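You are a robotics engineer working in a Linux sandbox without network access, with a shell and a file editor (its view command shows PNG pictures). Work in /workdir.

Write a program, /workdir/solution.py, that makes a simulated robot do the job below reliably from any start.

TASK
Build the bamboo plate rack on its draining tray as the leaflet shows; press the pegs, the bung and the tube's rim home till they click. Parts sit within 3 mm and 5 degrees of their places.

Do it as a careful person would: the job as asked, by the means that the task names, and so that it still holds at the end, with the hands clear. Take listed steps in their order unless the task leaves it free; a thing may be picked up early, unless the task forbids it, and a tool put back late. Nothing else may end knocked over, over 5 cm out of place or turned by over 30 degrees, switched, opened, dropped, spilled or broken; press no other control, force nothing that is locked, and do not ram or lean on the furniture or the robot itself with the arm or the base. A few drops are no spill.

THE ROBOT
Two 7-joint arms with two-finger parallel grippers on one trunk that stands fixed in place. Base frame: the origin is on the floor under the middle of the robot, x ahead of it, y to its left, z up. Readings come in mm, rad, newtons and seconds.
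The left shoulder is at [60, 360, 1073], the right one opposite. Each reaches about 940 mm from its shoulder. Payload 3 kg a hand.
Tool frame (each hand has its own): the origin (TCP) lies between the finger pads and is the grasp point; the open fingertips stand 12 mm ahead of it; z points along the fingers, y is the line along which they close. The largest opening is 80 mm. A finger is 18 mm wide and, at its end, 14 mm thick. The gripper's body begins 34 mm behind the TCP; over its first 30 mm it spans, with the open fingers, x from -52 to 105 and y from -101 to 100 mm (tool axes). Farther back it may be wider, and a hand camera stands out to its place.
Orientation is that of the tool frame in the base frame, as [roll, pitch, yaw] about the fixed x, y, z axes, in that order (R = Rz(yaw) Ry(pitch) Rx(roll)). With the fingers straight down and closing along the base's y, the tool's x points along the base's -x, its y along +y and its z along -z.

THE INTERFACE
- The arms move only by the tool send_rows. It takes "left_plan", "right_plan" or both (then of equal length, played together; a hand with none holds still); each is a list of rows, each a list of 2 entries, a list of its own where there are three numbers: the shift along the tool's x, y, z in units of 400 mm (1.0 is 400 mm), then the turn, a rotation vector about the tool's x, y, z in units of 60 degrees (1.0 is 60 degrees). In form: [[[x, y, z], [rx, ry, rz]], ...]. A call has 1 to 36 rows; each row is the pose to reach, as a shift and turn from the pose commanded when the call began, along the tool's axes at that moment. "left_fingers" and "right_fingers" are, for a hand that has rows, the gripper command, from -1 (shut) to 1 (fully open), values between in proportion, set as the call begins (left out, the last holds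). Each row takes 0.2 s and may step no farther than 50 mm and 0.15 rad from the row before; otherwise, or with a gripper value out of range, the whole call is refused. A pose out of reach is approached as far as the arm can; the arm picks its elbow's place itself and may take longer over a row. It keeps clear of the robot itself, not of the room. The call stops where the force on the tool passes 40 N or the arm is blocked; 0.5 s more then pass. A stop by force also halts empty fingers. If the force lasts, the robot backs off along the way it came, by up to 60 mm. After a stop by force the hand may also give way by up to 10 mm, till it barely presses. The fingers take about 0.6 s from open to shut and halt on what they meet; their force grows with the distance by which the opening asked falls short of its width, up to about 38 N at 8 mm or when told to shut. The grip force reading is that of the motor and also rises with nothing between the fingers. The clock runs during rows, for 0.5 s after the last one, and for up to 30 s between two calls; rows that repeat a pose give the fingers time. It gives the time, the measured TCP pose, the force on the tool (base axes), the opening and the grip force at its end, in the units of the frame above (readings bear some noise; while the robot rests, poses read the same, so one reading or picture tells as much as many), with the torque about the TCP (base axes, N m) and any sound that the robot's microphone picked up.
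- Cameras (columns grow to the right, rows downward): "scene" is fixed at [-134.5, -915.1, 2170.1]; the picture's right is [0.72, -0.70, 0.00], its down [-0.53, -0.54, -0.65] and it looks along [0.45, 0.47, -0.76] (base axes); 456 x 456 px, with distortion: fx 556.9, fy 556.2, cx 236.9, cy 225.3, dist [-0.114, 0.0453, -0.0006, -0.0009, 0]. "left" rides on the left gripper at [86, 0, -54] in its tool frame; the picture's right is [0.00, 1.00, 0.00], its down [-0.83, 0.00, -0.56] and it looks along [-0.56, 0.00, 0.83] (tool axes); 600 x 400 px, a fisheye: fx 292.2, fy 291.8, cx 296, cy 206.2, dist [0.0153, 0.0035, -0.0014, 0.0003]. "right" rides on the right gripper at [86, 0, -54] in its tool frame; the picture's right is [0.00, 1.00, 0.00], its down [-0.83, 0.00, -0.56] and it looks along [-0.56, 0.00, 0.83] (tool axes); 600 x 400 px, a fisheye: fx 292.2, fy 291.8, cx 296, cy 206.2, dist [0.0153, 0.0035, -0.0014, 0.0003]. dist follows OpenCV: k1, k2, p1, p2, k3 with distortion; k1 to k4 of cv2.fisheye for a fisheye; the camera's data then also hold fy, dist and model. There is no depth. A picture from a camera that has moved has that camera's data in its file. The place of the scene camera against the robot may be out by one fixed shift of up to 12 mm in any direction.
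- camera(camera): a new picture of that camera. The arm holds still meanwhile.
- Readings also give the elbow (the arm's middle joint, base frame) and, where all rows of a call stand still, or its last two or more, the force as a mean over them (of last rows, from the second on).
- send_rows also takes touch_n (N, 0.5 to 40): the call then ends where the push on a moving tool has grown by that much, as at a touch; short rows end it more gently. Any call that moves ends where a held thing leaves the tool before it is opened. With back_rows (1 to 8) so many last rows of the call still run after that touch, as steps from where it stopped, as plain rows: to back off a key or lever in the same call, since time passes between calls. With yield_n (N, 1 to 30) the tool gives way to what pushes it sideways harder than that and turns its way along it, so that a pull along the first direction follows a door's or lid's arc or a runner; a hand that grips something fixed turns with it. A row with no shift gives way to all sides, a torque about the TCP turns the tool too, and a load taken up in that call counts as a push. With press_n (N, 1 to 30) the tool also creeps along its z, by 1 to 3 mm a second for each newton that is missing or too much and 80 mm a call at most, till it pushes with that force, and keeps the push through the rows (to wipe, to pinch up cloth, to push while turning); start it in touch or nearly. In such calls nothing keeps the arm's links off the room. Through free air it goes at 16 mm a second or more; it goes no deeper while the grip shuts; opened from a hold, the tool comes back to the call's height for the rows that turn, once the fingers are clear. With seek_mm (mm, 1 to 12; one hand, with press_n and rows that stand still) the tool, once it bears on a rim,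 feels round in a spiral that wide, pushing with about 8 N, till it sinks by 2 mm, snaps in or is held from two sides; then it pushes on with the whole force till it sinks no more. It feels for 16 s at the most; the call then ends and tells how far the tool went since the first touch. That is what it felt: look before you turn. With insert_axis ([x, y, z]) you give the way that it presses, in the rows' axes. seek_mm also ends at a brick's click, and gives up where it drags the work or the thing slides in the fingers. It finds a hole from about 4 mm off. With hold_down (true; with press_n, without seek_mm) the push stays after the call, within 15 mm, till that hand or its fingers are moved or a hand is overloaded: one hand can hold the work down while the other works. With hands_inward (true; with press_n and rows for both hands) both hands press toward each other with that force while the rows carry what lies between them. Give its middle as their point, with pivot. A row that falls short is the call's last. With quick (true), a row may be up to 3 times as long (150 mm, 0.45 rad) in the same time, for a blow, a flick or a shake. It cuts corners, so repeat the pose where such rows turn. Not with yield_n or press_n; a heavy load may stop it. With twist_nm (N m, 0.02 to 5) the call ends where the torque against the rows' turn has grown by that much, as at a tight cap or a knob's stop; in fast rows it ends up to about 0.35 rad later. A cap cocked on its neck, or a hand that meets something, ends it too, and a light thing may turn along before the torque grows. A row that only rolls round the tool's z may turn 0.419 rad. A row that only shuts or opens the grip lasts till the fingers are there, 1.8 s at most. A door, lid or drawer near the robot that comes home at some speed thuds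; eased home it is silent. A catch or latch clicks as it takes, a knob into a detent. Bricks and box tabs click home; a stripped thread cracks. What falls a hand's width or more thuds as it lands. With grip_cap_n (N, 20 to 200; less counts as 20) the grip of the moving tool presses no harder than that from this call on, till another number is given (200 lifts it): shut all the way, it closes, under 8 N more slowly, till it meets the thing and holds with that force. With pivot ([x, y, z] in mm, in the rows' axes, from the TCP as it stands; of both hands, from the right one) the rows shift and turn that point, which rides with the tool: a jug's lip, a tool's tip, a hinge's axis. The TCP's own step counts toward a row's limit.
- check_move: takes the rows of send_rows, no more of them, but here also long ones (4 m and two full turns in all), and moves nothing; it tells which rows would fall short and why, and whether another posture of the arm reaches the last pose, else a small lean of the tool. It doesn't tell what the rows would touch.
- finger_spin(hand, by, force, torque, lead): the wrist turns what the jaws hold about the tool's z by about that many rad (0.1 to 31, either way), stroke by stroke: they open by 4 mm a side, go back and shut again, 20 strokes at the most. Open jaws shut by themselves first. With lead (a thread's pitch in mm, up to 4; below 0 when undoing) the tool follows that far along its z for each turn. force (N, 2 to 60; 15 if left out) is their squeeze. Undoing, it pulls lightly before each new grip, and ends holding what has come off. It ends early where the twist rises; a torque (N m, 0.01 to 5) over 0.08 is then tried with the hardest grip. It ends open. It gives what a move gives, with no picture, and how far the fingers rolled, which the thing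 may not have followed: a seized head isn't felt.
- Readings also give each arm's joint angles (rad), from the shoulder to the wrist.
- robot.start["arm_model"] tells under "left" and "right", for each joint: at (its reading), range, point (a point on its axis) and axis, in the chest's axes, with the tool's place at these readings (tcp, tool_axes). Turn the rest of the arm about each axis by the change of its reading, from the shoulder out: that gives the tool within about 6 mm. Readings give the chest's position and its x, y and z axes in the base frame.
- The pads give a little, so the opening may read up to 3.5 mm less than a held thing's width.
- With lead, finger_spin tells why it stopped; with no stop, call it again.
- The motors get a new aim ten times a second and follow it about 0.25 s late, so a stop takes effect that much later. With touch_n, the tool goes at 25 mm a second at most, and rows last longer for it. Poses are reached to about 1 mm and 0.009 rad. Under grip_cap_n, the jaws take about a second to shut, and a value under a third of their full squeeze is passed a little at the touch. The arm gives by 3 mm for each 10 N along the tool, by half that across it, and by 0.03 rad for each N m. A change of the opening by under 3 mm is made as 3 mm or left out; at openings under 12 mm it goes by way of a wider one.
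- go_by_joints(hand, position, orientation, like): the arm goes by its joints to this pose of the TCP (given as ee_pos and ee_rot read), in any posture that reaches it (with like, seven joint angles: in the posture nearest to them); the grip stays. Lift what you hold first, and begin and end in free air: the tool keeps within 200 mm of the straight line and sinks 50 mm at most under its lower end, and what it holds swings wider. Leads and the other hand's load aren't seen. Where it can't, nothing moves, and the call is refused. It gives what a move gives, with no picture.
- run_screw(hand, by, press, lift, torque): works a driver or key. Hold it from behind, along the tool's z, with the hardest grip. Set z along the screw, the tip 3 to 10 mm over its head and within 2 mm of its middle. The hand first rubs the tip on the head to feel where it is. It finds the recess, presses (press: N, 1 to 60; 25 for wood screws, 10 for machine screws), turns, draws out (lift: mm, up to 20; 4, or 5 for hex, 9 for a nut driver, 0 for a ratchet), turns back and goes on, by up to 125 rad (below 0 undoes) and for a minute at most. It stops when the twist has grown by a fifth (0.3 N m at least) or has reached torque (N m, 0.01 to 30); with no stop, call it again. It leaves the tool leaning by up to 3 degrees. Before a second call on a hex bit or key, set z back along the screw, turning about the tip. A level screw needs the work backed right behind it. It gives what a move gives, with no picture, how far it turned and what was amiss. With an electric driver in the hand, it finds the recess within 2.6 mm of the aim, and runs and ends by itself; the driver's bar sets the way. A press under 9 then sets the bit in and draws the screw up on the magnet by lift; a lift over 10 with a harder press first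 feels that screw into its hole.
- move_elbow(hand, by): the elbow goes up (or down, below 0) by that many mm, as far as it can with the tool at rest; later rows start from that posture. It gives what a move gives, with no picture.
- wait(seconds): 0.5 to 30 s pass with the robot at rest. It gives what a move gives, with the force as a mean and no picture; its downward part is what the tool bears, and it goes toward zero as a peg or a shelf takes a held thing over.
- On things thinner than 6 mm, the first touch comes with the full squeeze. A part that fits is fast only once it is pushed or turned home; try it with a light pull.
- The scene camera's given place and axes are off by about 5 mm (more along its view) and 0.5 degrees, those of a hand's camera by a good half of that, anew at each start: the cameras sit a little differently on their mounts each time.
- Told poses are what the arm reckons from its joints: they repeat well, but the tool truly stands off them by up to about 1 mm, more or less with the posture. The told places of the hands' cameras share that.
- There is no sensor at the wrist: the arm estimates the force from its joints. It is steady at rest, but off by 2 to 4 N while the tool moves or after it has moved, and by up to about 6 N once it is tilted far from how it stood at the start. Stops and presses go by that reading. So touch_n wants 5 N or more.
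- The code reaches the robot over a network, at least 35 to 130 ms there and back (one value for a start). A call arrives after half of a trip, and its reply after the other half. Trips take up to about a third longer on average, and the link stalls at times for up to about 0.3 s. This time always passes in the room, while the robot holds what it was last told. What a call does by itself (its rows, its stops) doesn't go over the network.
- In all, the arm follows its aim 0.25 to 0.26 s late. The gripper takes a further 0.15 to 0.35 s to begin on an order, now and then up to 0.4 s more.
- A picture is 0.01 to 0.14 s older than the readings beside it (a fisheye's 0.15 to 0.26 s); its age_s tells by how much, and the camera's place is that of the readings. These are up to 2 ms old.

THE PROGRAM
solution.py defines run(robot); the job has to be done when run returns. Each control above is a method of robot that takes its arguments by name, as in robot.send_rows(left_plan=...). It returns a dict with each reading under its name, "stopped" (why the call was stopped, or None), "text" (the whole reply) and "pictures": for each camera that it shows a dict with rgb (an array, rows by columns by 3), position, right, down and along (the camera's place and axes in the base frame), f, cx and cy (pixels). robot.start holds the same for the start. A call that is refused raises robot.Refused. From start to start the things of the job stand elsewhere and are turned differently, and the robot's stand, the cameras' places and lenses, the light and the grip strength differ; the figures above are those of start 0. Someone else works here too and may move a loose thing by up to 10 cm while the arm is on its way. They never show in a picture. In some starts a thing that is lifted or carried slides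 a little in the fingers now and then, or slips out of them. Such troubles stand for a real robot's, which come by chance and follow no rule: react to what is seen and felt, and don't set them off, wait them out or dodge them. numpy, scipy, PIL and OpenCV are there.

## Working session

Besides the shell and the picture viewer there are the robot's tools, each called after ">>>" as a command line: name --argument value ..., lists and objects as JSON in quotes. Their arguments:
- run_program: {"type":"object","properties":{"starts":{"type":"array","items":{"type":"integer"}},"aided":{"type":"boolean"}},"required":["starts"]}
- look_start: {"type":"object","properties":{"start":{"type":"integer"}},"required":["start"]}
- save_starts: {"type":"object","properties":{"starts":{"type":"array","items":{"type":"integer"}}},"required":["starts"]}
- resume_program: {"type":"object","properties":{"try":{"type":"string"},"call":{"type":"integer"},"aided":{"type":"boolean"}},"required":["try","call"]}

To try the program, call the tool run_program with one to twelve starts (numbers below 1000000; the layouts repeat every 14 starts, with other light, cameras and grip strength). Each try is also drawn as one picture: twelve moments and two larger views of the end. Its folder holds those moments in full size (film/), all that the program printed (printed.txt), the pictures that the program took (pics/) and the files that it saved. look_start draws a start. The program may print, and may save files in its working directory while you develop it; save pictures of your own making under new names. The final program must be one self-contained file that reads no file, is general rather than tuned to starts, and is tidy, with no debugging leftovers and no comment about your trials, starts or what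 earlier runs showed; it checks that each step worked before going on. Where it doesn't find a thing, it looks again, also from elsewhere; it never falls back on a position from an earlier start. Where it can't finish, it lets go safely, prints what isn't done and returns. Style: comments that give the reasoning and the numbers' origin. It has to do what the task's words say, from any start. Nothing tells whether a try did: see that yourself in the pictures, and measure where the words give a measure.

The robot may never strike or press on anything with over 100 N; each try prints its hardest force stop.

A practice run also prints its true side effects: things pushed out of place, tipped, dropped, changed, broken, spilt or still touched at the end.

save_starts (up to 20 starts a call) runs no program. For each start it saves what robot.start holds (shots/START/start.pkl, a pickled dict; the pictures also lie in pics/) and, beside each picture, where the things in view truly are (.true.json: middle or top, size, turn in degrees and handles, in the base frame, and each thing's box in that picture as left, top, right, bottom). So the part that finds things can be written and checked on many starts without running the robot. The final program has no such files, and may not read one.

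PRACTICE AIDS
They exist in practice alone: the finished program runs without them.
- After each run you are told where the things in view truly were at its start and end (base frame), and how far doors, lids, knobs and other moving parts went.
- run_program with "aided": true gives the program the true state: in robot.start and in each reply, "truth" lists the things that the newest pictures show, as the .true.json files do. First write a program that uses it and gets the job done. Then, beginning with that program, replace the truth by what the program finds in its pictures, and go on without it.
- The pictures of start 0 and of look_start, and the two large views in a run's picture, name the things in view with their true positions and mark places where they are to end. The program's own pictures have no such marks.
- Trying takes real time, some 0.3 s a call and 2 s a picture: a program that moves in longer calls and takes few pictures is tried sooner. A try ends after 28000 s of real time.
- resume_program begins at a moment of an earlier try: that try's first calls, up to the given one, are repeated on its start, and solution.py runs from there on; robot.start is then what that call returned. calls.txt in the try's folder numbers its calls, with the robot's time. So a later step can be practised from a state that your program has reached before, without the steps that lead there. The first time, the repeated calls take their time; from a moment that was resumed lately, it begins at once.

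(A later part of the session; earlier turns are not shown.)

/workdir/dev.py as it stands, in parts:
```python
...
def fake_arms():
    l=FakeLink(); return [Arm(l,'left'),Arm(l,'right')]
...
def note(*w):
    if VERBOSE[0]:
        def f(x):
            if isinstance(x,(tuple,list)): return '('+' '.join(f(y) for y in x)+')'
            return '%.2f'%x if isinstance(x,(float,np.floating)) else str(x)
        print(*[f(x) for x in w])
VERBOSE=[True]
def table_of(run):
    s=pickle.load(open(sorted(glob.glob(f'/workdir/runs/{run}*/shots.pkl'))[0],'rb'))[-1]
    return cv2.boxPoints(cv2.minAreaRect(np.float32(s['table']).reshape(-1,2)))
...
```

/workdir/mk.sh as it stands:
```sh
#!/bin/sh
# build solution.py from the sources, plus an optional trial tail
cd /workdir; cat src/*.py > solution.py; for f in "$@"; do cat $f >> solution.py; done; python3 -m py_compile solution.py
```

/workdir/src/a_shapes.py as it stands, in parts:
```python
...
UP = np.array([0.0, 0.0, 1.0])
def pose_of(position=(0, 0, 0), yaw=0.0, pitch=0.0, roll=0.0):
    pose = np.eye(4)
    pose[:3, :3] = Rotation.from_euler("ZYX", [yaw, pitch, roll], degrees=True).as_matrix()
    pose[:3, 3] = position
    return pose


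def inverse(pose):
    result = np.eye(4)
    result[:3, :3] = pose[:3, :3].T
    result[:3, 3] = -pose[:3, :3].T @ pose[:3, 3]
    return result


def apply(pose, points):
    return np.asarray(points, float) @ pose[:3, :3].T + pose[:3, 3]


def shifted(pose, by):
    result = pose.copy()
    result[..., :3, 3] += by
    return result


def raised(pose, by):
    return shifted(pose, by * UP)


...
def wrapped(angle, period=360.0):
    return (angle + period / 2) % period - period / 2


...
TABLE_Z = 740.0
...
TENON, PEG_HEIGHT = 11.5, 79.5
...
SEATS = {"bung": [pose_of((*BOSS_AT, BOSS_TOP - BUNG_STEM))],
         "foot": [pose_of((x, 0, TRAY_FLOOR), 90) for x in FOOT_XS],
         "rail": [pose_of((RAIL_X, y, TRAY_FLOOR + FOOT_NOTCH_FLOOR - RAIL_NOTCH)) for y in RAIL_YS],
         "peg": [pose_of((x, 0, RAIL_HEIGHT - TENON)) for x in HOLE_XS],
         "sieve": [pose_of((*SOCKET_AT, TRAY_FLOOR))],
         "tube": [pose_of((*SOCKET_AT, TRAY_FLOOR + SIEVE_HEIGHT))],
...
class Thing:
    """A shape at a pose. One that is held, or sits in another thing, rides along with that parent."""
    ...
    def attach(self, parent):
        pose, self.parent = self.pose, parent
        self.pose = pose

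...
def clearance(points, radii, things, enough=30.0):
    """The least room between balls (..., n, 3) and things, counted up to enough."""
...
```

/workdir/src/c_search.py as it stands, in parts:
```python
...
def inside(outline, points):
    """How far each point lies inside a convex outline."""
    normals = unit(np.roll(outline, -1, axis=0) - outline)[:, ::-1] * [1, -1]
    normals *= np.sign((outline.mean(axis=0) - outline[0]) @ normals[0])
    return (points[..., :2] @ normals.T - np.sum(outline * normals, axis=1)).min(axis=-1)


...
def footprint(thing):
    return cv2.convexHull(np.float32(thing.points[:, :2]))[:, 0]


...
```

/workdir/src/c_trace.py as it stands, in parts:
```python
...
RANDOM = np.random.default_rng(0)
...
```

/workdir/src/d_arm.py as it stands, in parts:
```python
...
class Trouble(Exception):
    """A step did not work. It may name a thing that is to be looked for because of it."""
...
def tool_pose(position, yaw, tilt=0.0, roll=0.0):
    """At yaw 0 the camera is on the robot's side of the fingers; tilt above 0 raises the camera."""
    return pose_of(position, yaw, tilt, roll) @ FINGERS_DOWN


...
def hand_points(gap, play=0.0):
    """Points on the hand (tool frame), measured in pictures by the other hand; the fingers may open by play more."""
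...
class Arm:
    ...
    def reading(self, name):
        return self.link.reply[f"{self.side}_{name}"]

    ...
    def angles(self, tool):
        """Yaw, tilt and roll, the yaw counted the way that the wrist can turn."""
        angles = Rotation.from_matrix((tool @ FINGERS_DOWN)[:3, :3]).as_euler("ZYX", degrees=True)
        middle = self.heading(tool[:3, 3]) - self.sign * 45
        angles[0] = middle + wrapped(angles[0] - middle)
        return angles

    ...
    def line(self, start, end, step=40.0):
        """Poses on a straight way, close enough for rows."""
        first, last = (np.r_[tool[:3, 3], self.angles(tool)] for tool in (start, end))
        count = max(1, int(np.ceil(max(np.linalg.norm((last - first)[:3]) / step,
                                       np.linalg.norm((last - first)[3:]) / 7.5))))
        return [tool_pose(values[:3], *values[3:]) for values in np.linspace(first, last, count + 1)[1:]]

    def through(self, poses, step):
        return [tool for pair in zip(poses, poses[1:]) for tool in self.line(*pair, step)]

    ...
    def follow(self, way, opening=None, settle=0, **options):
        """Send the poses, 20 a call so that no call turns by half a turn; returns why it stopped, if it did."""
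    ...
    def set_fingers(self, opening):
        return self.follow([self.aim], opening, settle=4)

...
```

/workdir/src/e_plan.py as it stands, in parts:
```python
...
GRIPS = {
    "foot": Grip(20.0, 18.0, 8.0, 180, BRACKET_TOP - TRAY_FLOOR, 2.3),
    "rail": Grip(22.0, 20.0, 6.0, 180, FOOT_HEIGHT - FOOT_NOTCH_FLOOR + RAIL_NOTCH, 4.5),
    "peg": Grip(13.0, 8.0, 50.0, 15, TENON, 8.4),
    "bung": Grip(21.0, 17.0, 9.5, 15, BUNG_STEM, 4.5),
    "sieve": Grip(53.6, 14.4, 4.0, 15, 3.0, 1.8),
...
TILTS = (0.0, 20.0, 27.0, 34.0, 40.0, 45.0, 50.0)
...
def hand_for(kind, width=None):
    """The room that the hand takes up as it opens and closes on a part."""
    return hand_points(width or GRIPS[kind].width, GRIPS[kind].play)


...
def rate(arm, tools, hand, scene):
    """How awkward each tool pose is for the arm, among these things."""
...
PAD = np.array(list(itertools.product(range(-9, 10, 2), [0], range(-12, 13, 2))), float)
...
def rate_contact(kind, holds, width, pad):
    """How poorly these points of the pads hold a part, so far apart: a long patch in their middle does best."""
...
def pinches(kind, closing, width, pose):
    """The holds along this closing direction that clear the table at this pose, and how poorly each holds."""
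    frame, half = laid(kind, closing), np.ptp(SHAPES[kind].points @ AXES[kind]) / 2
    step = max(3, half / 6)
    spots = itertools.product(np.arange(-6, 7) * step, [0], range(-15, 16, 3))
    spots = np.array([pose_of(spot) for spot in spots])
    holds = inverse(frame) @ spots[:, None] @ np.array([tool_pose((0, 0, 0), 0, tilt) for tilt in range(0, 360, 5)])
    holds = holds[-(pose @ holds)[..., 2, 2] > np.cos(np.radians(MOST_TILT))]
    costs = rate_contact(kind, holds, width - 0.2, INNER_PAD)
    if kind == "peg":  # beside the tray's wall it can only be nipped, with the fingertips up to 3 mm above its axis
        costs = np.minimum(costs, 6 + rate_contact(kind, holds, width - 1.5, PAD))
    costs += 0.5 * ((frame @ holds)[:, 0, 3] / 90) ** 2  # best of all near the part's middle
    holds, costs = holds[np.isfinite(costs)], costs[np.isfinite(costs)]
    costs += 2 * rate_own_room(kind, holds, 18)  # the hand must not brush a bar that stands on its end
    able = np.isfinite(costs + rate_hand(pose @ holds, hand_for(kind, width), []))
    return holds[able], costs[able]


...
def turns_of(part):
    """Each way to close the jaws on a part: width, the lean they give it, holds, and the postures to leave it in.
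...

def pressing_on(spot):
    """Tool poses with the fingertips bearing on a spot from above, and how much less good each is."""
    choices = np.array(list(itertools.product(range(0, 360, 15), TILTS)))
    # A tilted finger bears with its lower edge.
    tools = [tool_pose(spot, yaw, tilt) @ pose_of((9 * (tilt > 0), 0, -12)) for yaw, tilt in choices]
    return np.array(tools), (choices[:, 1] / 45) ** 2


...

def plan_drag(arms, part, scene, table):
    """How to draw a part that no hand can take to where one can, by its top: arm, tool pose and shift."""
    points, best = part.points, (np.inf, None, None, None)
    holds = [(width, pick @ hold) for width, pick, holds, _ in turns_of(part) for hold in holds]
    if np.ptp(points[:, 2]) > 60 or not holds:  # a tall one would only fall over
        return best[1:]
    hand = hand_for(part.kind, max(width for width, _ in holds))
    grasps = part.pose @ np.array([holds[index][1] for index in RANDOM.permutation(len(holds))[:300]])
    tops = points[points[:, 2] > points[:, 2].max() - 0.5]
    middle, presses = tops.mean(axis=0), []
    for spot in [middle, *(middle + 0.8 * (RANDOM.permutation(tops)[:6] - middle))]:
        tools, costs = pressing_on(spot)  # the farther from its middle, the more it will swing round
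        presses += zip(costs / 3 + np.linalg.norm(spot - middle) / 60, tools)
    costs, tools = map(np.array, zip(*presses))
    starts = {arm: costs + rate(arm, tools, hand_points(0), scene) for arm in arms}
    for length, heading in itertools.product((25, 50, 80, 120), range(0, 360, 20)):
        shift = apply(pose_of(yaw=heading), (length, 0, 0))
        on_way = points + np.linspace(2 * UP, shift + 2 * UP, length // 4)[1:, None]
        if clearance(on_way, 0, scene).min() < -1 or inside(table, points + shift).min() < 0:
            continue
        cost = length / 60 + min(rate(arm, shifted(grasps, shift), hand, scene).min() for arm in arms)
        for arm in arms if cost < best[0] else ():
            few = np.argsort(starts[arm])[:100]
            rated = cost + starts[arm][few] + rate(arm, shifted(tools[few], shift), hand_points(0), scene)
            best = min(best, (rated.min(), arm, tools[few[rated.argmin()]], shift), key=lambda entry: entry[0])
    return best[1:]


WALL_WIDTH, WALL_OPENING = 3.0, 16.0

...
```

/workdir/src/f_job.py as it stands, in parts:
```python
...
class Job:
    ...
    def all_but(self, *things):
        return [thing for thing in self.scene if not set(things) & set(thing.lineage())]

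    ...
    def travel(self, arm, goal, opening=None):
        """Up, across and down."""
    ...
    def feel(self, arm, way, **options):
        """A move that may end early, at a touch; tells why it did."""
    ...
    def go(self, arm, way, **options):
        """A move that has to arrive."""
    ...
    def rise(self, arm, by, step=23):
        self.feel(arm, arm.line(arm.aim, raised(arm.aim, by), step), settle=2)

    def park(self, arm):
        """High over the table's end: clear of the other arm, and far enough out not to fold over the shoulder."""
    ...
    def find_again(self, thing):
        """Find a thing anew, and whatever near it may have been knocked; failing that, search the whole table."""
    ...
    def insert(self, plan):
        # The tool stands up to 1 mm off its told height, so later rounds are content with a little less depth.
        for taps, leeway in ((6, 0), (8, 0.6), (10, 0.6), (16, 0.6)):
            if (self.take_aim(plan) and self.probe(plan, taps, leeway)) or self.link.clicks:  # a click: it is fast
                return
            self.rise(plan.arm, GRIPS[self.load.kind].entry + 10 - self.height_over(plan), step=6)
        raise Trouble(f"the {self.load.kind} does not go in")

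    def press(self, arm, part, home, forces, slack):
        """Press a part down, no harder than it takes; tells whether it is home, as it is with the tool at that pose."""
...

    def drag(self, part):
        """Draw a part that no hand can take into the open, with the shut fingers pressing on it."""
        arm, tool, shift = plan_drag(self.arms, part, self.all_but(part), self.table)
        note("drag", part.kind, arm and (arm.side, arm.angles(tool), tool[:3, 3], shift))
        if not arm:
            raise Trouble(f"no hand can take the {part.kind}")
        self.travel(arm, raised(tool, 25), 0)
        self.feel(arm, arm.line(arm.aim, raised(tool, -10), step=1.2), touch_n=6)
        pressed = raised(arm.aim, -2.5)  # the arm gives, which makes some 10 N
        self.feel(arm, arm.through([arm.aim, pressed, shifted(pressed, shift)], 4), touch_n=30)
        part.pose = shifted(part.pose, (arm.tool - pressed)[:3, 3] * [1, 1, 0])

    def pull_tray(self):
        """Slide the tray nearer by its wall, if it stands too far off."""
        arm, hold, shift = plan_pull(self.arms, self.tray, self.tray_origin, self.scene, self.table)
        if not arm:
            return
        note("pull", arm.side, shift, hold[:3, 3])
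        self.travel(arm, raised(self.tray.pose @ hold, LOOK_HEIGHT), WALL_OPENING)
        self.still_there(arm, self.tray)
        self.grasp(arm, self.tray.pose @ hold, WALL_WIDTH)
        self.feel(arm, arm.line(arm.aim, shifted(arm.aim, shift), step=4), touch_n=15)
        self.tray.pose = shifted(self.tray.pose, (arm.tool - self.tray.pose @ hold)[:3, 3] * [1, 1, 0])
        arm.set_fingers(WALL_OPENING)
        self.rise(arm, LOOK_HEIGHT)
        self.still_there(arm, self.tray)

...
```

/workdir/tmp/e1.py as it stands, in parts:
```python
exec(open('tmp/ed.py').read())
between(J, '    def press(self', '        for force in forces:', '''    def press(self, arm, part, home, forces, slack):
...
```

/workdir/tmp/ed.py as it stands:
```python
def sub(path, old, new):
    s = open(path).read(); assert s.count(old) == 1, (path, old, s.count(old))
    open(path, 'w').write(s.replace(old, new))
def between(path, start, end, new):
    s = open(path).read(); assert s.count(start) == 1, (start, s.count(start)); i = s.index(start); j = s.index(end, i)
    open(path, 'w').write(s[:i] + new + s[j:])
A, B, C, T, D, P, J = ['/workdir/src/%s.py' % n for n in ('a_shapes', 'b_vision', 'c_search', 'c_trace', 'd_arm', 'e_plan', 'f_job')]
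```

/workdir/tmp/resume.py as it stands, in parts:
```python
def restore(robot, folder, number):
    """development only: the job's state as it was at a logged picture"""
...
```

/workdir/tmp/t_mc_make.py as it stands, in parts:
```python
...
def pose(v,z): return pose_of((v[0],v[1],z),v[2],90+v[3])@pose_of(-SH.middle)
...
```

>>> resume_program --try "052_start120" --call 307

```text
start 120: the program ran to its end; ended at 941 s after 60 calls; force stops 0; side effects: none; picture: runs/053_start120/film.png
truly, at the start (base frame, mm): draining tray middle [758.0, 36.0, 751.0], turned -91.0 degrees; rack foot middle [849.0, 274.0, 752.0], turned -6.0 degrees; rack rail middle [786.0, 376.0, 751.0], turned 1.0 degrees; rack foot middle [650.0, 332.0, 752.0], turned -4.0 degrees; rack rail middle [703.0, 469.0, 751.0], turned 17.0 degrees; drain sieve middle [699.0, -350.0, 744.0], turned -119.0 degrees; chopstick tube middle [819.0, -418.0, 792.0], turned 54.0 degrees; rack peg middle [672.0, -173.0, 784.0], turned -90.0 degrees; rack peg middle [716.0, -173.0, 784.0], turned -90.0 degrees; rack peg middle [760.0, -173.0, 784.0], turned -90.0 degrees; rack peg middle [804.0, -173.0, 784.0], turned -90.0 degrees; rack peg middle [848.0, -173.0, 784.0], turned -90.0 degrees; rack peg middle [672.0, -217.0, 784.0], turned -90.0 degrees; rack peg middle [716.0, -217.0, 784.0], turned -90.0 degrees; rack peg middle [760.0, -217.0, 784.0], turned -90.0 degrees; rack peg middle [804.0, -217.0, 784.0], turned -90.0 degrees
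truly, at the end (base frame, mm): draining tray middle [758.0, 33.0, 751.0], turned -91.0 degrees; rack foot middle [756.0, -25.0, 756.0], turned -1.0 degrees; rack rail middle [796.0, 70.0, 765.0], turned -91.0 degrees; rack foot middle [760.0, 167.0, 756.0], turned -1.0 degrees; rack rail middle [720.0, 71.0, 765.0], turned -91.0 degrees; drain sieve middle [699.0, -350.0, 744.0], turned -119.0 degrees; chopstick tube middle [819.0, -418.0, 792.0], turned 54.0 degrees; rack peg middle [797.0, 142.0, 804.0], turned -76.0 degrees; rack peg middle [796.0, 106.0, 804.0], turned -2.0 degrees; rack peg middle [796.0, 70.0, 804.0], turned -1.0 degrees; rack peg middle [795.0, 34.0, 804.0], turned -45.0 degrees; rack peg middle [795.0, -2.0, 804.0], turned -46.0 degrees; rack peg middle [721.0, 143.0, 804.0], turned -76.0 degrees; rack peg middle [720.0, 107.0, 804.0], turned 14.0 degrees; rack peg middle [779.0, 363.0, 746.0], turned 0.0 degrees; rack peg middle [805.0, -217.0, 784.0], turned -90.0 degrees
peg at [779.5  362.73 746.42] [ 0.01  1.   -0.  ]
CRASH ^^^^^^^^^^^^^^^^^^
  File "solution.py", line 1785, in travel
    self.go(arm, way, opening=opening, settle=2)
    ~~~~~~~^^^^^^^^^^^^^^^^^^^^^^^^^^^^^^^^^^^^^
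  File "solution.py", line 1806, in go
    raise Trouble("the arm fell short of its way")
<run_path>.Trouble: the arm fell short of its way
```

```bash
cd /workdir && ./lg 053_start120 160 | grep -v "round view" | head -30; cat > tmp/x_d.py <<'E'

def _run(robot):
    job=restore(robot,"053_start120",NUM)
    part=min([t for t in job.scene if t.kind=='peg'],key=lambda t:np.linalg.norm(t.middle-(779,363,746)))
    arm=job.arms[0]
    def axis_yaw():
        axis=part.pose[:3,2]; return wrapped(np.degrees(np.arctan2(axis[1],axis[0])),180)
    def where(): job.find_again(part); print("   peg at",np.round(part.middle,1),"yaw %.0f"%axis_yaw())
    for ang,length in ((180,50),(90,25),(270,50),(135,50),(200,80)):
        job.travel(arm,raised(arm.aim,0),0)
        yaw=axis_yaw(); tool=tool_pose(part.middle+(0,0,12+6.5),yaw); shift=apply(pose_of(yaw=yaw+ang),(length,0,0))
        if (part.middle+shift)[0]>790: shift=-shift
        job.travel(arm, raised(tool, 25), 0)
        job.feel(arm, arm.line(arm.aim, raised(tool, -10), step=1.2), touch_n=6)
        pressed = raised(arm.aim, -2.5)
        job.feel(arm, arm.through([arm.aim, pressed, shifted(pressed, shift)], 4), touch_n=30)
        print("drag",ang,np.round(shift),"expected",np.round(part.middle+shift)); job.rise(arm,45); where()
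    for h in (2,3,4,5):
        tool=tool_pose(part.middle+(0,0,12+h),axis_yaw())
        job.travel(arm,raised(tool,40),21); job.go(arm,arm.line(arm.aim,tool,4),settle=2); arm.set_fingers(0); gaps=[arm.gap]
        arm.follow(arm.line(arm.aim,raised(tool,6),3),settle=2); gaps.append(arm.gap)
        for d in (-60,0):
            arm.follow(arm.line(arm.aim,shifted(raised(tool,6),(d,0,0)),24),settle=2); gaps.append(arm.gap)
        arm.follow([arm.aim],settle=25); gaps.append(arm.gap)
        arm.follow(arm.line(arm.aim,tool,2),settle=2); arm.set_fingers(21); job.rise(arm,45)
        print("h",h,np.round(gaps,1)); where()
E
N=$(./lg 053_start120 200 | grep "^found peg" | tail -1 | sed -E 's/.*pic([0-9]+).*/\1/'); echo $N; sed -i "s/NUM/$N/" tmp/x_d.py; ./mk.sh tmp/log.py tmp/resume.py tmp/x_d.py; grep -n "^ *$N\b" runs/053_start120/calls.txt
```

```text
plan peg right 16.44 [-10.76 -5.05 0. ] [120. -0. 0.] [15. 0.04 58.88] [620. -480. 746.42] [1. 0. -0.] False
 fits peg ((0.58 67.91) (0.59 67.87))
refit peg True ([-0.02 -0.95 -0.27] [0.29 0. -0.03]) pic310
gripped 0.00 ([-1.23 1.45 -4.26] [-0.28 -0.16 -0.18])
TROUBLE the fingers did not close on what they should
 fits tray ((0.92 2033.40))
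refit tray True ([0.02 0.2 0. ] [-0. 0. 0.13]) pic324
 fits holder ((0.92 1239.80))
refit holder True ([0.1 -0.08 -0. ] [0. -0. -0.04]) pic324
 trace peg 0.99 [756.12 -123.48 755.3 ] [-0.97 0.17 -0.16]
 fits peg ((0.57 163.78) (0.67 167.40))
 fits peg ((0.55 142.41) (0.47 142.79) (0.67 167.19) (0.67 166.30))
 votes ()
found peg ((peg True)) [756.14 -123.63 753.63] [1. 0. -0.09] pic324
plan peg right 16.47 [170.17 5.05 -0. ] [-60. -0. 0.] [15. 0.04 58.88] [620. -480. 746.42] [1. 0. 0.] False
 fits peg ((0.30 76.90) (0.37 75.52))
refit peg True ([-0.02 -0.08 -0.27] [0.18 0. -0.02]) pic326
gripped 0.00 ([1.53 -0.99 -4.13] [0.1 0.33 -0.13])
TROUBLE the fingers did not close on what they should
 fits tray ((0.93 2036.55))
refit tray True ([0.62 0.28 0. ] [-0. 0. 0.04]) pic339
 fits holder ((0.92 1239.63))
refit holder True ([-0.02 0.04 -0. ] [-0. -0. -0.03]) pic339
 trace peg 0.98 [756.62 -124.48 753.92] [-0.97 0.14 -0.19]
 fits peg ((0.53 163.32) (0.64 166.33))
 fits peg ((0.54 134.30) (0.43 134.98) (0.63 165.26) (0.63 161.94))
 votes ()
found peg ((peg True)) [757.23 -124.67 753.63] [1. 0. -0.09] pic339
plan peg left 17.38 [-8.84 -20.05 0. ] [-90. -15. 0.] [15. 0.04 58.88] [780. 360. 746.42] [1. 0. -0.] False
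 fits peg ((0.19 55.36) (0.39 50.46))
363
363:363 924.5 s camera
```

```bash
cd /workdir && ./lg 053_start120 160 | grep -v "round view" | sed -n 31,40p; sed -i 's/for h in (2,3,4,5)/for h in (-1,0,1,2,3)/' tmp/x_d.py; ./mk.sh tmp/log.py tmp/resume.py tmp/x_d.py
```

```text
refit peg True ([-0.27 2.54 -2.97] [-0.19 -0. 0.02]) pic344
gripped 11.30 ([-0.14 -0.37 -0.11] [-0.01 0.06 0.06])
 fits peg ((0.71 26.67))
held peg 0.71 ([1.75 1.11 -0.48] [-0.04 -0.18 -0.04]) pic351
 #352 t907.5 send l n20 {'touch_n': 6} p[778.5 380.5 758.7] F[-0.1 -0.7 1.2] q3=0.46 gap11.3 row 16: TOUCH
down peg -1.04 ([-1.04 -0.15 0.48] [-0.18 -0.25 -0.1 ])
 trace peg 0.98 [779.88 362.78 745.94] [0.01 1. 0. ]
 fits peg ((0.86 178.74) (0.71 178.28))
 fits peg ((0.90 178.85) (0.76 178.93) (0.89 178.71) (0.90 178.93))
 votes ()
```

>>> resume_program --try "053_start120" --call 363

```text
start 120: the program ran to its end; ended at 1421 s after 206 calls; force stops 0; side effects: none; picture: runs/054_start120/film.png
truly, at the start (base frame, mm): draining tray middle [758.0, 36.0, 751.0], turned -91.0 degrees; rack foot middle [849.0, 274.0, 752.0], turned -6.0 degrees; rack rail middle [786.0, 376.0, 751.0], turned 1.0 degrees; rack foot middle [650.0, 332.0, 752.0], turned -4.0 degrees; rack rail middle [703.0, 469.0, 751.0], turned 17.0 degrees; drain sieve middle [699.0, -350.0, 744.0], turned -119.0 degrees; chopstick tube middle [819.0, -418.0, 792.0], turned 54.0 degrees; rack peg middle [672.0, -173.0, 784.0], turned -90.0 degrees; rack peg middle [716.0, -173.0, 784.0], turned -90.0 degrees; rack peg middle [760.0, -173.0, 784.0], turned -90.0 degrees; rack peg middle [804.0, -173.0, 784.0], turned -90.0 degrees; rack peg middle [848.0, -173.0, 784.0], turned -90.0 degrees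; rack peg middle [672.0, -217.0, 784.0], turned -90.0 degrees; rack peg middle [716.0, -217.0, 784.0], turned -90.0 degrees; rack peg middle [760.0, -217.0, 784.0], turned -90.0 degrees; rack peg middle [804.0, -217.0, 784.0], turned -90.0 degrees
truly, at the end (base frame, mm): draining tray middle [758.0, 33.0, 751.0], turned -91.0 degrees; rack foot middle [756.0, -25.0, 756.0], turned -1.0 degrees; rack rail middle [796.0, 70.0, 765.0], turned -91.0 degrees; rack foot middle [760.0, 167.0, 756.0], turned -1.0 degrees; rack rail middle [720.0, 71.0, 765.0], turned -91.0 degrees; drain sieve middle [699.0, -350.0, 744.0], turned -119.0 degrees; chopstick tube middle [819.0, -418.0, 792.0], turned 54.0 degrees; rack peg middle [797.0, 142.0, 804.0], turned -76.0 degrees; rack peg middle [796.0, 106.0, 804.0], turned -2.0 degrees; rack peg middle [796.0, 70.0, 804.0], turned -1.0 degrees; rack peg middle [795.0, 34.0, 804.0], turned -45.0 degrees; rack peg middle [795.0, -2.0, 804.0], turned -46.0 degrees; rack peg middle [721.0, 143.0, 804.0], turned -76.0 degrees; rack peg middle [720.0, 107.0, 804.0], turned 14.0 degrees; rack peg middle [673.0, 320.0, 747.0], turned -5.0 degrees; rack peg middle [805.0, -217.0, 784.0], turned -90.0 degrees
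drag 180 [ -0. -50.   0.] expected [779. 313. 746.]
   peg at [779.4 359.5 746.4] yaw 90
drag 90 [-25.   0.   0.] expected [754. 360. 746.]
   peg at [766.2 359.  746.4] yaw 90
drag 270 [-50.   0.  -0.] expected [716. 359. 746.]
   peg at [746.  358.9 746.4] yaw 90
drag 135 [-35. -35.   0.] expected [711. 324. 746.]
   peg at [738.6 346.7 746.4] yaw 90
drag 200 [ 27. -75.   0.] expected [766. 271. 746.]
   peg at [752.8 314.8 746.4] yaw 86
h -1 [11.4 11.4 11.4 11.4 11.4]
   peg at [749.1 315.1 746.4] yaw 85
h 0 [11.3 11.3 11.3 11.3 11.3]
   peg at [749.8 314.6 746.4] yaw 85
h 1 [11.3 11.3 11.3 11.3 11.3]
   peg at [750.5 314.3 746.4] yaw 85
h 2 [0. 0. 0. 0. 0.]
   peg at [680.7 319.6 746.4] yaw 85
h 3 [0. 0. 0. 0. 0.]
   peg at [674.  320.2 746.4] yaw 85
```

```bash
cd /workdir && cat > tmp/x_d.py <<'E'

def _run(robot):
    job=restore(robot,"053_start120",363)
    part=min([t for t in job.scene if t.kind=='peg'],key=lambda t:np.linalg.norm(t.middle-(779,363,746)))
    arm=job.arms[0]
    def axis_yaw():
        axis=part.pose[:3,2]; return wrapped(np.degrees(np.arctan2(axis[1],axis[0])),180)
    for gap,turn,tilt,ang,length in ((8,0,0,180,50),(8,0,0,90,50),(5,0,0,0,50),(5,0,0,90,40),(8,0,27,180,50),(8,0,27,0,50),(8,0,27,90,40),(0,90,0,180,50),(0,90,27,0,50),(0,0,27,180,50),(0,90,-27,90,40),(0,90,-27,270,40)):
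        yaw=axis_yaw(); before=part.middle; tool=tool_pose(before+(0,0,6.5),yaw+turn,tilt)@pose_of((9*np.sign(tilt),0,-12)); shift=apply(pose_of(yaw=yaw+ang),(length,0,0))
        try:
            job.travel(arm, raised(tool, 25), gap)
            job.feel(arm, arm.line(arm.aim, raised(tool, -10), step=1.2), touch_n=6)
            pressed = raised(arm.aim, -2.5); z=(arm.tool-tool)[2,3]
            job.feel(arm, arm.through([arm.aim, pressed, shifted(pressed, shift)], 4), touch_n=30)
            f=arm.reading("ft_force"); g=arm.gap; job.rise(arm,45)
        except Trouble as e: print(e); job.park(arm); continue
        job.find_again(part)
        print(gap,turn,tilt,"shift",np.round(shift[:2]),"moved",np.round((part.middle-before)[:2]),"turned %.0f z %.1f gap %.1f"%(wrapped(axis_yaw()-yaw,180),z,g),np.round(f))
E
./mk.sh tmp/log.py tmp/resume.py tmp/x_d.py
```

```text
(no output)
```

>>> resume_program --try "053_start120" --call 363

```text
start 120: the program ran to its end; ended at 1390 s after 190 calls; force stops 0; side effects: none; picture: runs/055_start120/film.png
truly, at the start (base frame, mm): draining tray middle [758.0, 36.0, 751.0], turned -91.0 degrees; rack foot middle [849.0, 274.0, 752.0], turned -6.0 degrees; rack rail middle [786.0, 376.0, 751.0], turned 1.0 degrees; rack foot middle [650.0, 332.0, 752.0], turned -4.0 degrees; rack rail middle [703.0, 469.0, 751.0], turned 17.0 degrees; drain sieve middle [699.0, -350.0, 744.0], turned -119.0 degrees; chopstick tube middle [819.0, -418.0, 792.0], turned 54.0 degrees; rack peg middle [672.0, -173.0, 784.0], turned -90.0 degrees; rack peg middle [716.0, -173.0, 784.0], turned -90.0 degrees; rack peg middle [760.0, -173.0, 784.0], turned -90.0 degrees; rack peg middle [804.0, -173.0, 784.0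], turned -90.0 degrees; rack peg middle [848.0, -173.0, 784.0], turned -90.0 degrees; rack peg middle [672.0, -217.0, 784.0], turned -90.0 degrees; rack peg middle [716.0, -217.0, 784.0], turned -90.0 degrees; rack peg middle [760.0, -217.0, 784.0], turned -90.0 degrees; rack peg middle [804.0, -217.0, 784.0], turned -90.0 degrees
truly, at the end (base frame, mm): draining tray middle [758.0, 33.0, 751.0], turned -91.0 degrees; rack foot middle [756.0, -25.0, 756.0], turned -1.0 degrees; rack rail middle [796.0, 70.0, 765.0], turned -91.0 degrees; rack foot middle [760.0, 167.0, 756.0], turned -1.0 degrees; rack rail middle [720.0, 71.0, 765.0], turned -91.0 degrees; drain sieve middle [699.0, -350.0, 744.0], turned -119.0 degrees; chopstick tube middle [819.0, -418.0, 792.0], turned 54.0 degrees; rack peg middle [797.0, 142.0, 804.0], turned -76.0 degrees; rack peg middle [796.0, 106.0, 804.0], turned -2.0 degrees; rack peg middle [796.0, 70.0, 804.0], turned -1.0 degrees; rack peg middle [795.0, 34.0, 804.0], turned -45.0 degrees; rack peg middle [795.0, -2.0, 804.0], turned -46.0 degrees; rack peg middle [721.0, 143.0, 804.0], turned -76.0 degrees; rack peg middle [720.0, 107.0, 804.0], turned 14.0 degrees; rack peg middle [755.0, 318.0, 746.0], turned 179.0 degrees; rack peg middle [805.0, -217.0, 784.0], turned -90.0 degrees
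8 0 0 shift [ -0. -50.] moved [  1. -27.] turned 0 z -1.8 gap 11.6 [0. 2. 3.]
8 0 0 shift [-50.   0.] moved [-25.  -1.] turned 0 z -1.5 gap 7.1 [-0. -0.  3.]
5 0 0 shift [ 0. 50.] moved [4. 4.] turned -1 z -0.6 gap 4.9 [-2. -1.  9.]
5 0 0 shift [-40.   1.] moved [-22.   1.] turned -0 z -0.3 gap 5.2 [1. 0. 4.]
8 0 27 shift [ -1. -50.] moved [-17.  -6.] turned 3 z -2.0 gap 7.7 [-1.  1.  0.]
8 0 27 shift [  2. -50.] moved [ 7. -4.] turned 1 z -0.6 gap 8.9 [-1.  2.  2.]
8 0 27 shift [40.  2.] moved [20.  1.] turned 0 z -1.8 gap 8.9 [-1.  1.  9.]
0 90 0 shift [-3. 50.] moved [0. 4.] turned -0 z -0.3 gap 0.0 [-3.  3.  6.]
0 90 27 shift [  3. -50.] moved [-4. -9.] turned -5 z -0.6 gap 0.0 [-1.  2.  5.]
0 0 27 shift [ -1. -50.] moved [-1. -9.] turned 0 z -0.4 gap 0.0 [-2.  2.  0.]
0 90 -27 shift [-40.   1.] moved [12. -0.] turned 0 z -0.2 gap 0.0 [-0.  1. -2.]
0 90 -27 shift [40. -1.] moved [-1. -0.] turned 0 z -0.8 gap 0.0 [-2.  1.  1.]
```

```bash
cd /workdir && python3 - <<'E'
exec(open('tmp/ed.py').read())
sub(P,'''    if kind == "peg":  # beside the tray's wall it can only be nipped, with the fingertips up to 3 mm above its axis
        costs = np.minimum(costs, 6 + rate_contact(kind, holds, width - 1.5, PAD))
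''','''    if kind == "peg":  # if need be it is nipped by the very fingertips, which have to get down to its axis
        costs = np.minimum(costs, 4 + rate_contact(kind, holds, width - 0.2, PAD))
''')
sub(P,'''def pressing_on(spot):
    """Tool poses with the fingertips bearing on a spot from above, and how much less good each is."""
    choices = np.array(list(itertools.product(range(0, 360, 15), TILTS)))
''','''def pressing_on(spot, yaws=range(0, 360, 15), tilts=TILTS):
    """Tool poses with the fingertips bearing on a spot from above, and how much less good each is."""
    choices = np.array(list(itertools.product(yaws, tilts)))
''')
between(P,'''def plan_drag(''','''WALL_WIDTH, WALL_OPENING''','''def slides_of(part):
    """Each way to slide a part: its direction, the tool poses to start from, their costs, and whether they press."""
    points, middle = part.points, part.middle
    if part.kind == "peg":  # fingertips skid along it, so they push it from behind, or lie flat on it and roll it
        yaws = np.degrees(np.arctan2(part.pose[1, 2], part.pose[0, 2])) + np.arange(0, 360, 90)
        for quarter, yaw in enumerate(yaws):
            way = pose_of(yaw=yaw)[:3, 0]
            rear = middle - 6.5 * way if quarter % 2 else part.pose[:3, 3] if quarter == 0 else points[-1]
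            for height in (-3, 2.5):  # the higher one passes over the tray's wall
                tools, costs = pressing_on(rear - 19 * way + height * UP, yaws)
                yield way, tools, costs / 3 + (height > 0), False
            if quarter % 2:
                yield way, *pressing_on(middle + 6.5 * UP, yaws, [0]), True
        return
    tops = points[points[:, 2] > points[:, 2].max() - 0.5]
    middle, presses = tops.mean(axis=0), []
    for spot in [middle, *(middle + 0.8 * (RANDOM.permutation(tops)[:6] - middle))]:
        tools, costs = pressing_on(spot)  # the farther from its middle, the more it will swing round
        presses += zip(costs / 3 + np.linalg.norm(spot - middle) / 60, tools)
    costs, tools = map(np.array, zip(*presses))
    for yaw in range(0, 360, 20):
        yield pose_of(yaw=yaw)[:3, 0], tools, costs, True


def plan_drag(arms, part, scene, table):
    """How to slide a part that no hand can take toward where one can: arm, tool pose, stroke, and whether to press."""
    points, best = part.points, (np.inf, None, None, None, None)
    holds = [(width, pick @ hold) for width, pick, holds, _ in turns_of(part) for hold in holds]
    if np.ptp(points[:, 2]) > 60 or not holds:  # a tall one would only fall over
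        return best[1:]
    hand = hand_for(part.kind, max(width for width, _ in holds))
    grasps = part.pose @ np.array([holds[index][1] for index in RANDOM.permutation(len(holds))[:300]])
    for (way, tools, costs, presses), length in itertools.product(slides_of(part), (12, 25, 50, 80, 120, 170)):
        shift = length * way
        on_way = points + np.linspace(2 * UP, shift + 2 * UP, length // 4)[1:, None]
        if clearance(on_way, 0, scene).min() < -1 or inside(table, points + shift).min() < 0:
            continue
        cost = length / 60 + min(rate(arm, shifted(grasps, shift), hand, scene).min() for arm in arms)
        # A peg may stray or jam, so it goes by short strokes. It rolls half as far as the fingers go.
        stroke = way * min(2 * length if presses else length + 7, 45) if part.kind == "peg" else shift
        for arm in arms if cost < best[0] else ():
            rated = cost + costs + rate(arm, tools, hand_points(0), scene + [part] * (not presses))
            few = np.argsort(rated)[:100]
            rated = rated[few] + np.max([rate(arm, shifted(tools[few], share * stroke), hand_points(0), scene)
                                         for share in (0.5, 1)], axis=0)
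            best = min(best, (rated.min(), arm, tools[few[rated.argmin()]], stroke, presses), key=lambda entry: entry[0])
    return best[1:]


''')
sub(P,'''middle - 6.5 * way if quarter % 2 else part.pose[:3, 3] if quarter == 0 else points[-1]''','''middle - 6.5 * way if quarter % 2 else apply(part.pose, (0, 0, PEG_HEIGHT * quarter / 2))''')
between(J,'''    def drag(self, part):''','''    def pull_tray''','''    def drag(self, part):
        """Slide a part that no hand can take toward the open, with the shut fingers pressing on it or behind it."""
        arm, tool, stroke, presses = plan_drag(self.arms, part, self.all_but(part), self.table)
        note("drag", part.kind, arm and (arm.side, arm.angles(tool), tool[:3, 3], stroke, presses))
        if not arm:
            raise Trouble(f"no hand can take the {part.kind}")
        self.travel(arm, raised(tool, 25), 0)
        self.feel(arm, arm.line(arm.aim, raised(tool, -10 * presses), step=1.2), touch_n=6)
        start = raised(arm.aim, -2.5 * presses)  # the arm gives, which makes some 10 N
        self.feel(arm, arm.through([arm.aim, start, shifted(start, stroke)], 4), touch_n=30 if presses else 10)
        part.pose = shifted(part.pose, (arm.tool - start)[:3, 3] * [1, 1, 0])

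''')
E
cat > tmp/t_mc.py <<'E'
"""which dropped pegs can be taken"""
from dev import *
import pickle,time
VERBOSE[0]=False
table=table_of('027_start0')
CASES=pickle.load(open('tmp/mc_1.pkl','rb'))+pickle.load(open('tmp/mc_2.pkl','rb'))
def load(i):
    start,things,P,goal=CASES[i]; scene=[Thing(k,p) for k,p,_ in things]
    for t,(_,_,par) in zip(scene,things):
        if par is not None: t.attach(scene[par])
    return scene,Thing('peg',P)
def takeable(arms,part,scene):
    return min(np.min(rate(arm,part.pose@pick@holds,hand_for('peg',w),scene)+np.min([c for _,_,c in e],axis=0)) for w,pick,holds,e in turns_of(part) for arm in arms)
def judge(i):
    scene,part=load(i); arms=fake_arms(); t=time.time(); local=inverse(scene[0].pose)@part.pose
    c=takeable(arms,part,scene); how='take %.1f'%c
    if not np.isfinite(c):
        arm,tool,stroke,presses=plan_drag(arms,part,scene,table); how=('roll' if presses else 'push')+' %d'%np.linalg.norm(stroke) if arm else 'NONE'
    return '%d L%d %s at %s axis %s %.0fs'%(i,CASES[i][0],how,np.round(apply(local,part.shape.middle)),np.round(local[:3,2],1),time.time()-t)
if __name__=='__main__':
    for i in eval(sys.argv[1]): print(judge(i),flush=True)
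E
L=$(grep -v take tmp/mc0.txt | awk '{printf "%s,",$1}'); echo "[$L]" > tmp/hard.txt
(./py tmp/t_mc.py "[$L][0::2]" > tmp/o1.txt 2>&1 &  ./py tmp/t_mc.py "[$L][1::2]" > tmp/o2.txt 2>&1; wait); cat tmp/o1.txt tmp/o2.txt | sort -n > tmp/mc1.txt; awk '{print $3}' tmp/mc1.txt | sort | uniq -c; grep NONE tmp/mc1.txt | tr -s ' '
```

```text
     44 NONE
     10 push
      4 roll
      9 take
2 L0 NONE at [ 92. -34. 10.] axis [ 0.5 -0.9 0. ] 11s
3 L0 NONE at [ 2. -70. 10.] axis [-0.9 -0.3 0. ] 11s
4 L0 NONE at [13. 13. 21.] axis [-0.9 0.2 -0.3] 13s
7 L0 NONE at [86. 2. 10.] axis [-0.1 1. 0. ] 15s
16 L0 NONE at [179. 53. 6.] axis [-0. 1. 0.] 13s
17 L0 NONE at [174. 69. 6.] axis [0. 1. 0.] 12s
22 L1 NONE at [176. 17. 6.] axis [ 0.2 -1. -0. ] 10s
35 L1 NONE at [192. 30. 6.] axis [-0.2 -1. 0. ] 12s
36 L1 NONE at [188. 25. 6.] axis [-0.3 -0.9 -0. ] 10s
38 L1 NONE at [183. 13. 6.] axis [-0.2 -1. -0. ] 12s
44 L2 NONE at [243. 52. 22.] axis [-0.1 1. -0. ] 16s
49 L2 NONE at [291. 38. 7.] axis [ 0.1 1. -0. ] 15s
59 L2 NONE at [274. 193. 15.] axis [ 0.8 0.6 -0.2] 12s
63 L3 NONE at [ 1. -64. 11.] axis [ 1. -0. 0.] 14s
76 L3 NONE at [ 56. -85. 10.] axis [ 1. -0. 0.] 16s
77 L3 NONE at [179. -86. 6.] axis [-0.7 -0.8 -0. ] 15s
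82 L4 NONE at [-82. 226. 6.] axis [-0.1 1. 0. ] 14s
84 L4 NONE at [-66. 300. 21.] axis [-0.9 0.3 0. ] 18s
85 L4 NONE at [-117. 365. 6.] axis [ 1. -0.1 -0. ] 12s
86 L4 NONE at [-103. 229. 6.] axis [-1. 0. 0.] 14s
90 L4 NONE at [-36. 78. 10.] axis [ 1. 0. -0.] 14s
92 L4 NONE at [-68. 131. 6.] axis [ 1. -0.2 -0. ] 15s
102 L5 NONE at [194. 49. 7.] axis [-0.6 0.8 0. ] 9s
108 L5 NONE at [258. 210. 6.] axis [ 0.9 -0.3 0. ] 10s
120 L6 NONE at [-27. -74. 10.] axis [ 1. -0.1 -0. ] 19s
121 L6 NONE at [-39. -74. 10.] axis [ 1. 0.3 -0. ] 14s
123 L6 NONE at [-39. -69. 10.] axis [ 1. -0.3 0. ] 16s
124 L6 NONE at [ -13. -132. 6.] axis [-0.9 0.5 0. ] 15s
135 L6 NONE at [ -4. -70. 10.] axis [-1. 0.2 0. ] 15s
142 L8 NONE at [91. -2. 10.] axis [ 0.3 -1. 0. ] 12s
145 L8 NONE at [179. -12. 6.] axis [-0.1 1. 0. ] 16s
146 L8 NONE at [147. -23. 10.] axis [0.2 1. 0. ] 13s
147 L8 NONE at [ 94. -17. 10.] axis [-0.3 1. 0. ] 13s
149 L8 NONE at [226. 144. 6.] axis [-0.9 -0.4 0. ] 9s
152 L8 NONE at [100. -49. 10.] axis [-0.3 -1. -0. ] 17s
163 L11 NONE at [ 83. 153. 7.] axis [0.8 0.7 0. ] 11s
166 L11 NONE at [-90. 210. 7.] axis [0.7 0.7 0. ] 12s
167 L11 NONE at [-27. 184. 22.] axis [0.9 0.3 0. ] 18s
168 L11 NONE at [-37. 134. 21.] axis [ 1. -0.3 0. ] 23s
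174 L11 NONE at [-40. 83. 10.] axis [-1. 0.1 -0. ] 13s
175 L11 NONE at [-4. 58. 10.] axis [ 1. -0.1 0. ] 17s
176 L11 NONE at [-83. 102. 6.] axis [-1. -0. -0.] 15s
178 L11 NONE at [-18. 9. 10.] axis [1. 0.1 0. ] 19s
179 L11 NONE at [-80. 79. 15.] axis [0.7 0.7 0.2] 12s
```

```bash
cd /workdir && cat > tmp/t_mcv.py <<'E'
import sys; sys.path.insert(0,'/workdir/tmp')
from t_mc import *
from PIL import Image, ImageDraw
ids=eval(sys.argv[1]); S=0.9; N=200; cols=8
W=Image.new('RGB',(N*cols,N*((len(ids)+cols-1)//cols)),'white')
for k,i in enumerate(ids):
    scene,part=load(i); c=part.middle; im=Image.new('RGB',(N,N),(200,230,200)); d=ImageDraw.Draw(im)
    g=(np.indices((N,N)).transpose(1,2,0)-N/2)/S; pts=np.c_[(c[0]-g[...,0]).ravel(),(c[1]-g[...,1]).ravel()]
    H=np.zeros(N*N)
    for z in (2,8,11,14,20,30,70):
        H[clearance(np.c_[pts,np.full(N*N,TABLE_Z+z)][:,None],0,[t for t in scene if t.kind!='leaflet'],1.0)<0]=z
    v=(235-np.interp(H,(0,2,12,35,70),(0,15,80,150,230))).reshape(N,N); rgb=np.stack([v,v,v],-1); rgb[H.reshape(N,N)==0]=(200,230,200)
    im=Image.fromarray(rgb.astype(np.uint8)); d=ImageDraw.Draw(im)
    d.polygon([(N/2-(p[1]-c[1])*S,N/2-(p[0]-c[0])*S) for p in footprint(part)],fill='red')
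    r=min(np.hypot(c[0]-60,c[1]-s) for s in(360,-360)); d.text((3,3),'%d r%d y%d'%(i,r,c[1]),fill='blue'); d.rectangle((0,0,N-1,N-1),outline='blue')
    W.paste(im,(N*(k%cols),N*(k//cols)))
W.save('tmp/a.png')
E
./py tmp/t_mcv.py "[$(grep NONE tmp/mc1.txt | awk '{printf "%s,",$1}')]"
```

```text
(no output)
```

View /workdir/tmp/a.png

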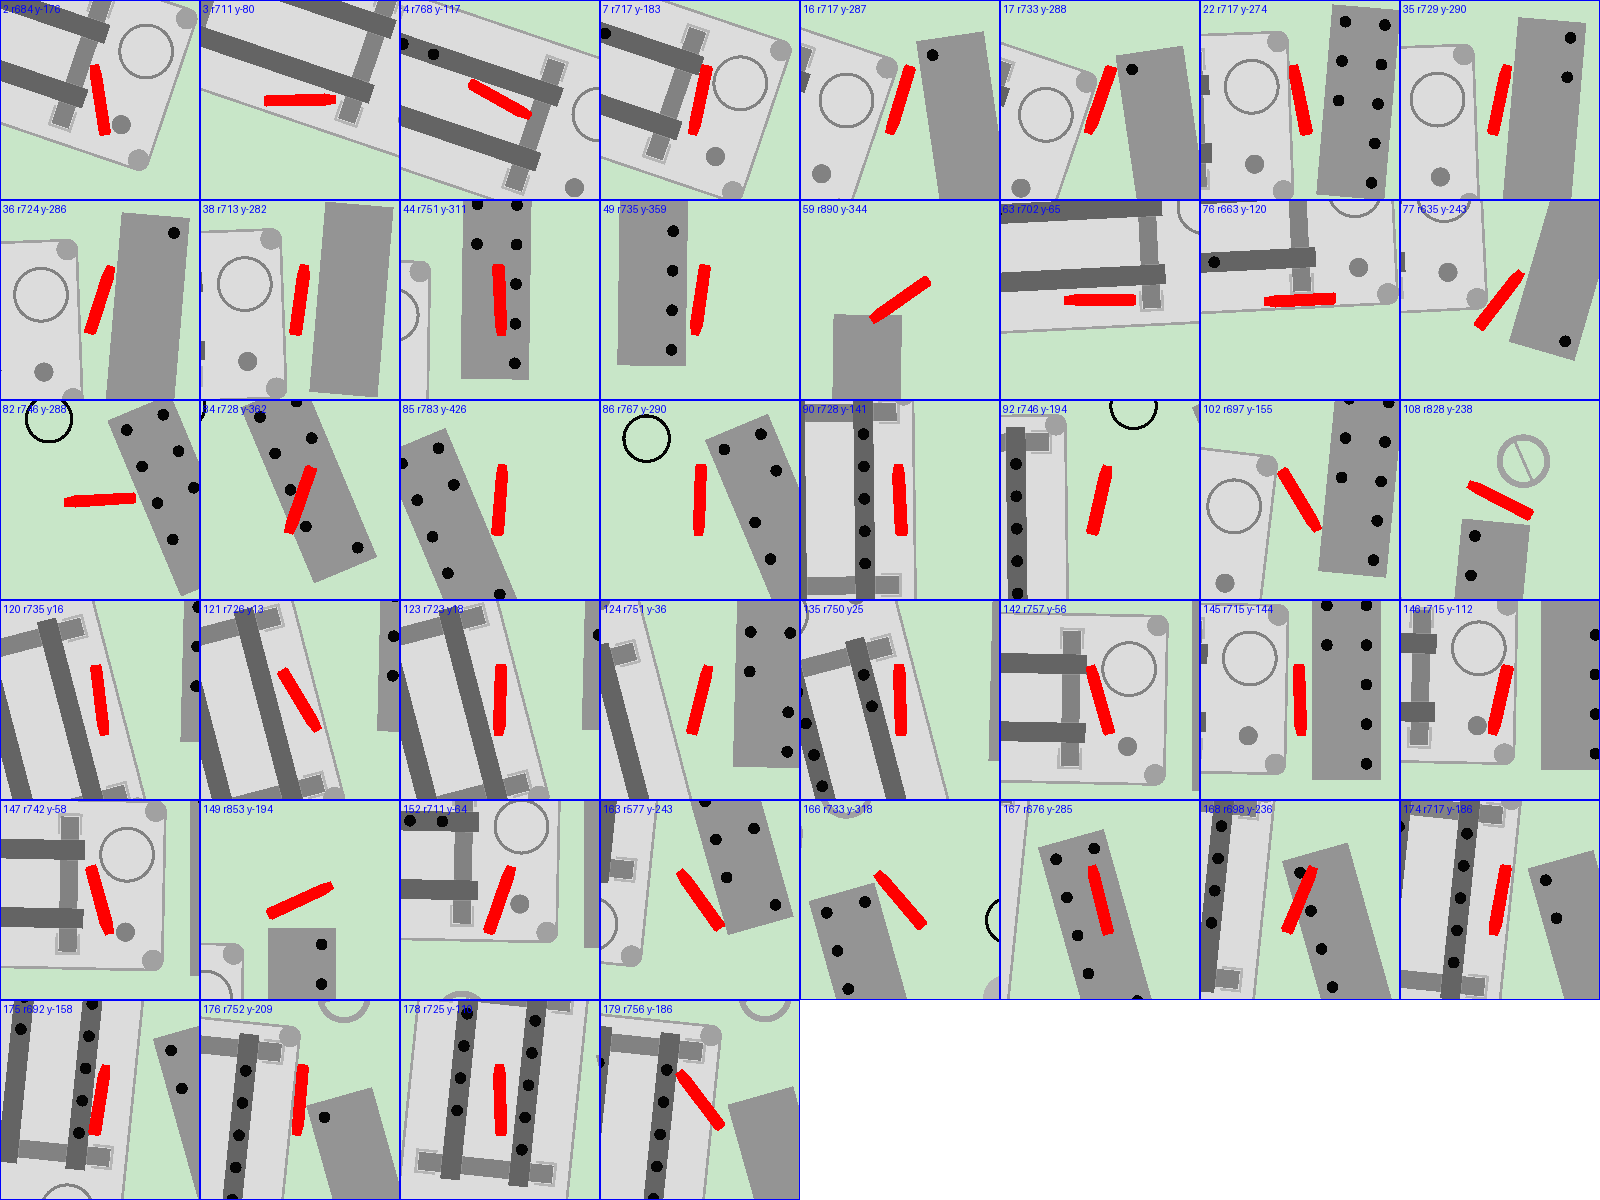

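```bash
cd /workdir && cat > tmp/t_mc2.py <<'E'
import sys; sys.path.insert(0,'/workdir/tmp')
from t_mc import *
for i in eval(sys.argv[1]):
    scene,part=load(i); arms=fake_arms(); out=[]
    empty=[t for t in scene if not(t.kind=='peg' and t.parent.kind=='holder')]
    rails=[t for t in scene if t.kind=='rail']
    full=[t for t in empty if t.kind!='peg']+[Thing('peg',r.pose@l,parent=r) for r in rails for l in SEATS['peg']][:9]
    for play in (8,3):
        GRIPS['peg']=GRIPS['peg']._replace(play=play); T=list(turns_of(part))
        for sc in (scene,full):
            out.append(min(np.min(rate(arm,part.pose@pick@holds,hand_for('peg',w),sc)+np.min([c for _,_,c in e],axis=0)) for w,pick,holds,e in T for arm in arms))
    print(i,' '.join('%.0f'%c for c in out),flush=True)
E
L=$(grep -v take tmp/mc1.txt | awk '{printf "%s,",$1}')
(./py tmp/t_mc2.py "[$L][0::2]" > tmp/o1.txt 2>&1 &  ./py tmp/t_mc2.py "[$L][1::2]" > tmp/o2.txt 2>&1; wait); cat tmp/o1.txt tmp/o2.txt | sort -n | tr '\n' '|'
```

```text
2 inf inf inf inf|3 inf inf inf inf|4 inf inf inf inf|5 inf inf inf inf|7 inf inf inf inf|16 inf inf inf inf|17 inf inf inf inf|22 inf inf inf inf|34 inf inf inf inf|35 inf inf inf inf|36 inf inf inf inf|38 inf inf inf inf|44 inf 9 inf 9|45 inf inf inf inf|49 inf inf inf inf|51 inf inf inf inf|59 inf inf inf inf|63 inf inf inf inf|65 inf inf inf inf|73 inf 9 inf 9|76 inf inf inf inf|77 inf inf 17 15|81 inf inf inf inf|82 inf 8 inf 8|83 inf 5 inf 5|84 inf 9 inf 9|85 inf 9 inf 9|86 inf 8 inf 8|90 inf inf inf inf|92 inf inf inf inf|95 inf inf inf inf|101 inf 10 inf 9|102 inf 10 inf 9|108 inf inf inf inf|113 inf inf inf inf|120 inf inf inf inf|121 inf inf inf inf|123 inf inf inf inf|124 inf 8 inf 8|135 inf inf inf inf|142 inf inf 15 inf|145 inf inf inf inf|146 inf inf inf inf|147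 inf inf inf inf|148 inf inf inf inf|149 inf inf inf inf|152 inf 10 8 8|163 inf 11 inf 10|166 inf 9 inf 9|167 inf 9 inf 9|168 inf inf inf inf|170 inf inf 15 15|174 inf inf inf inf|175 inf inf inf inf|176 inf inf inf inf|178 inf inf inf inf|179 inf inf inf inf|194 inf inf inf inf|
```

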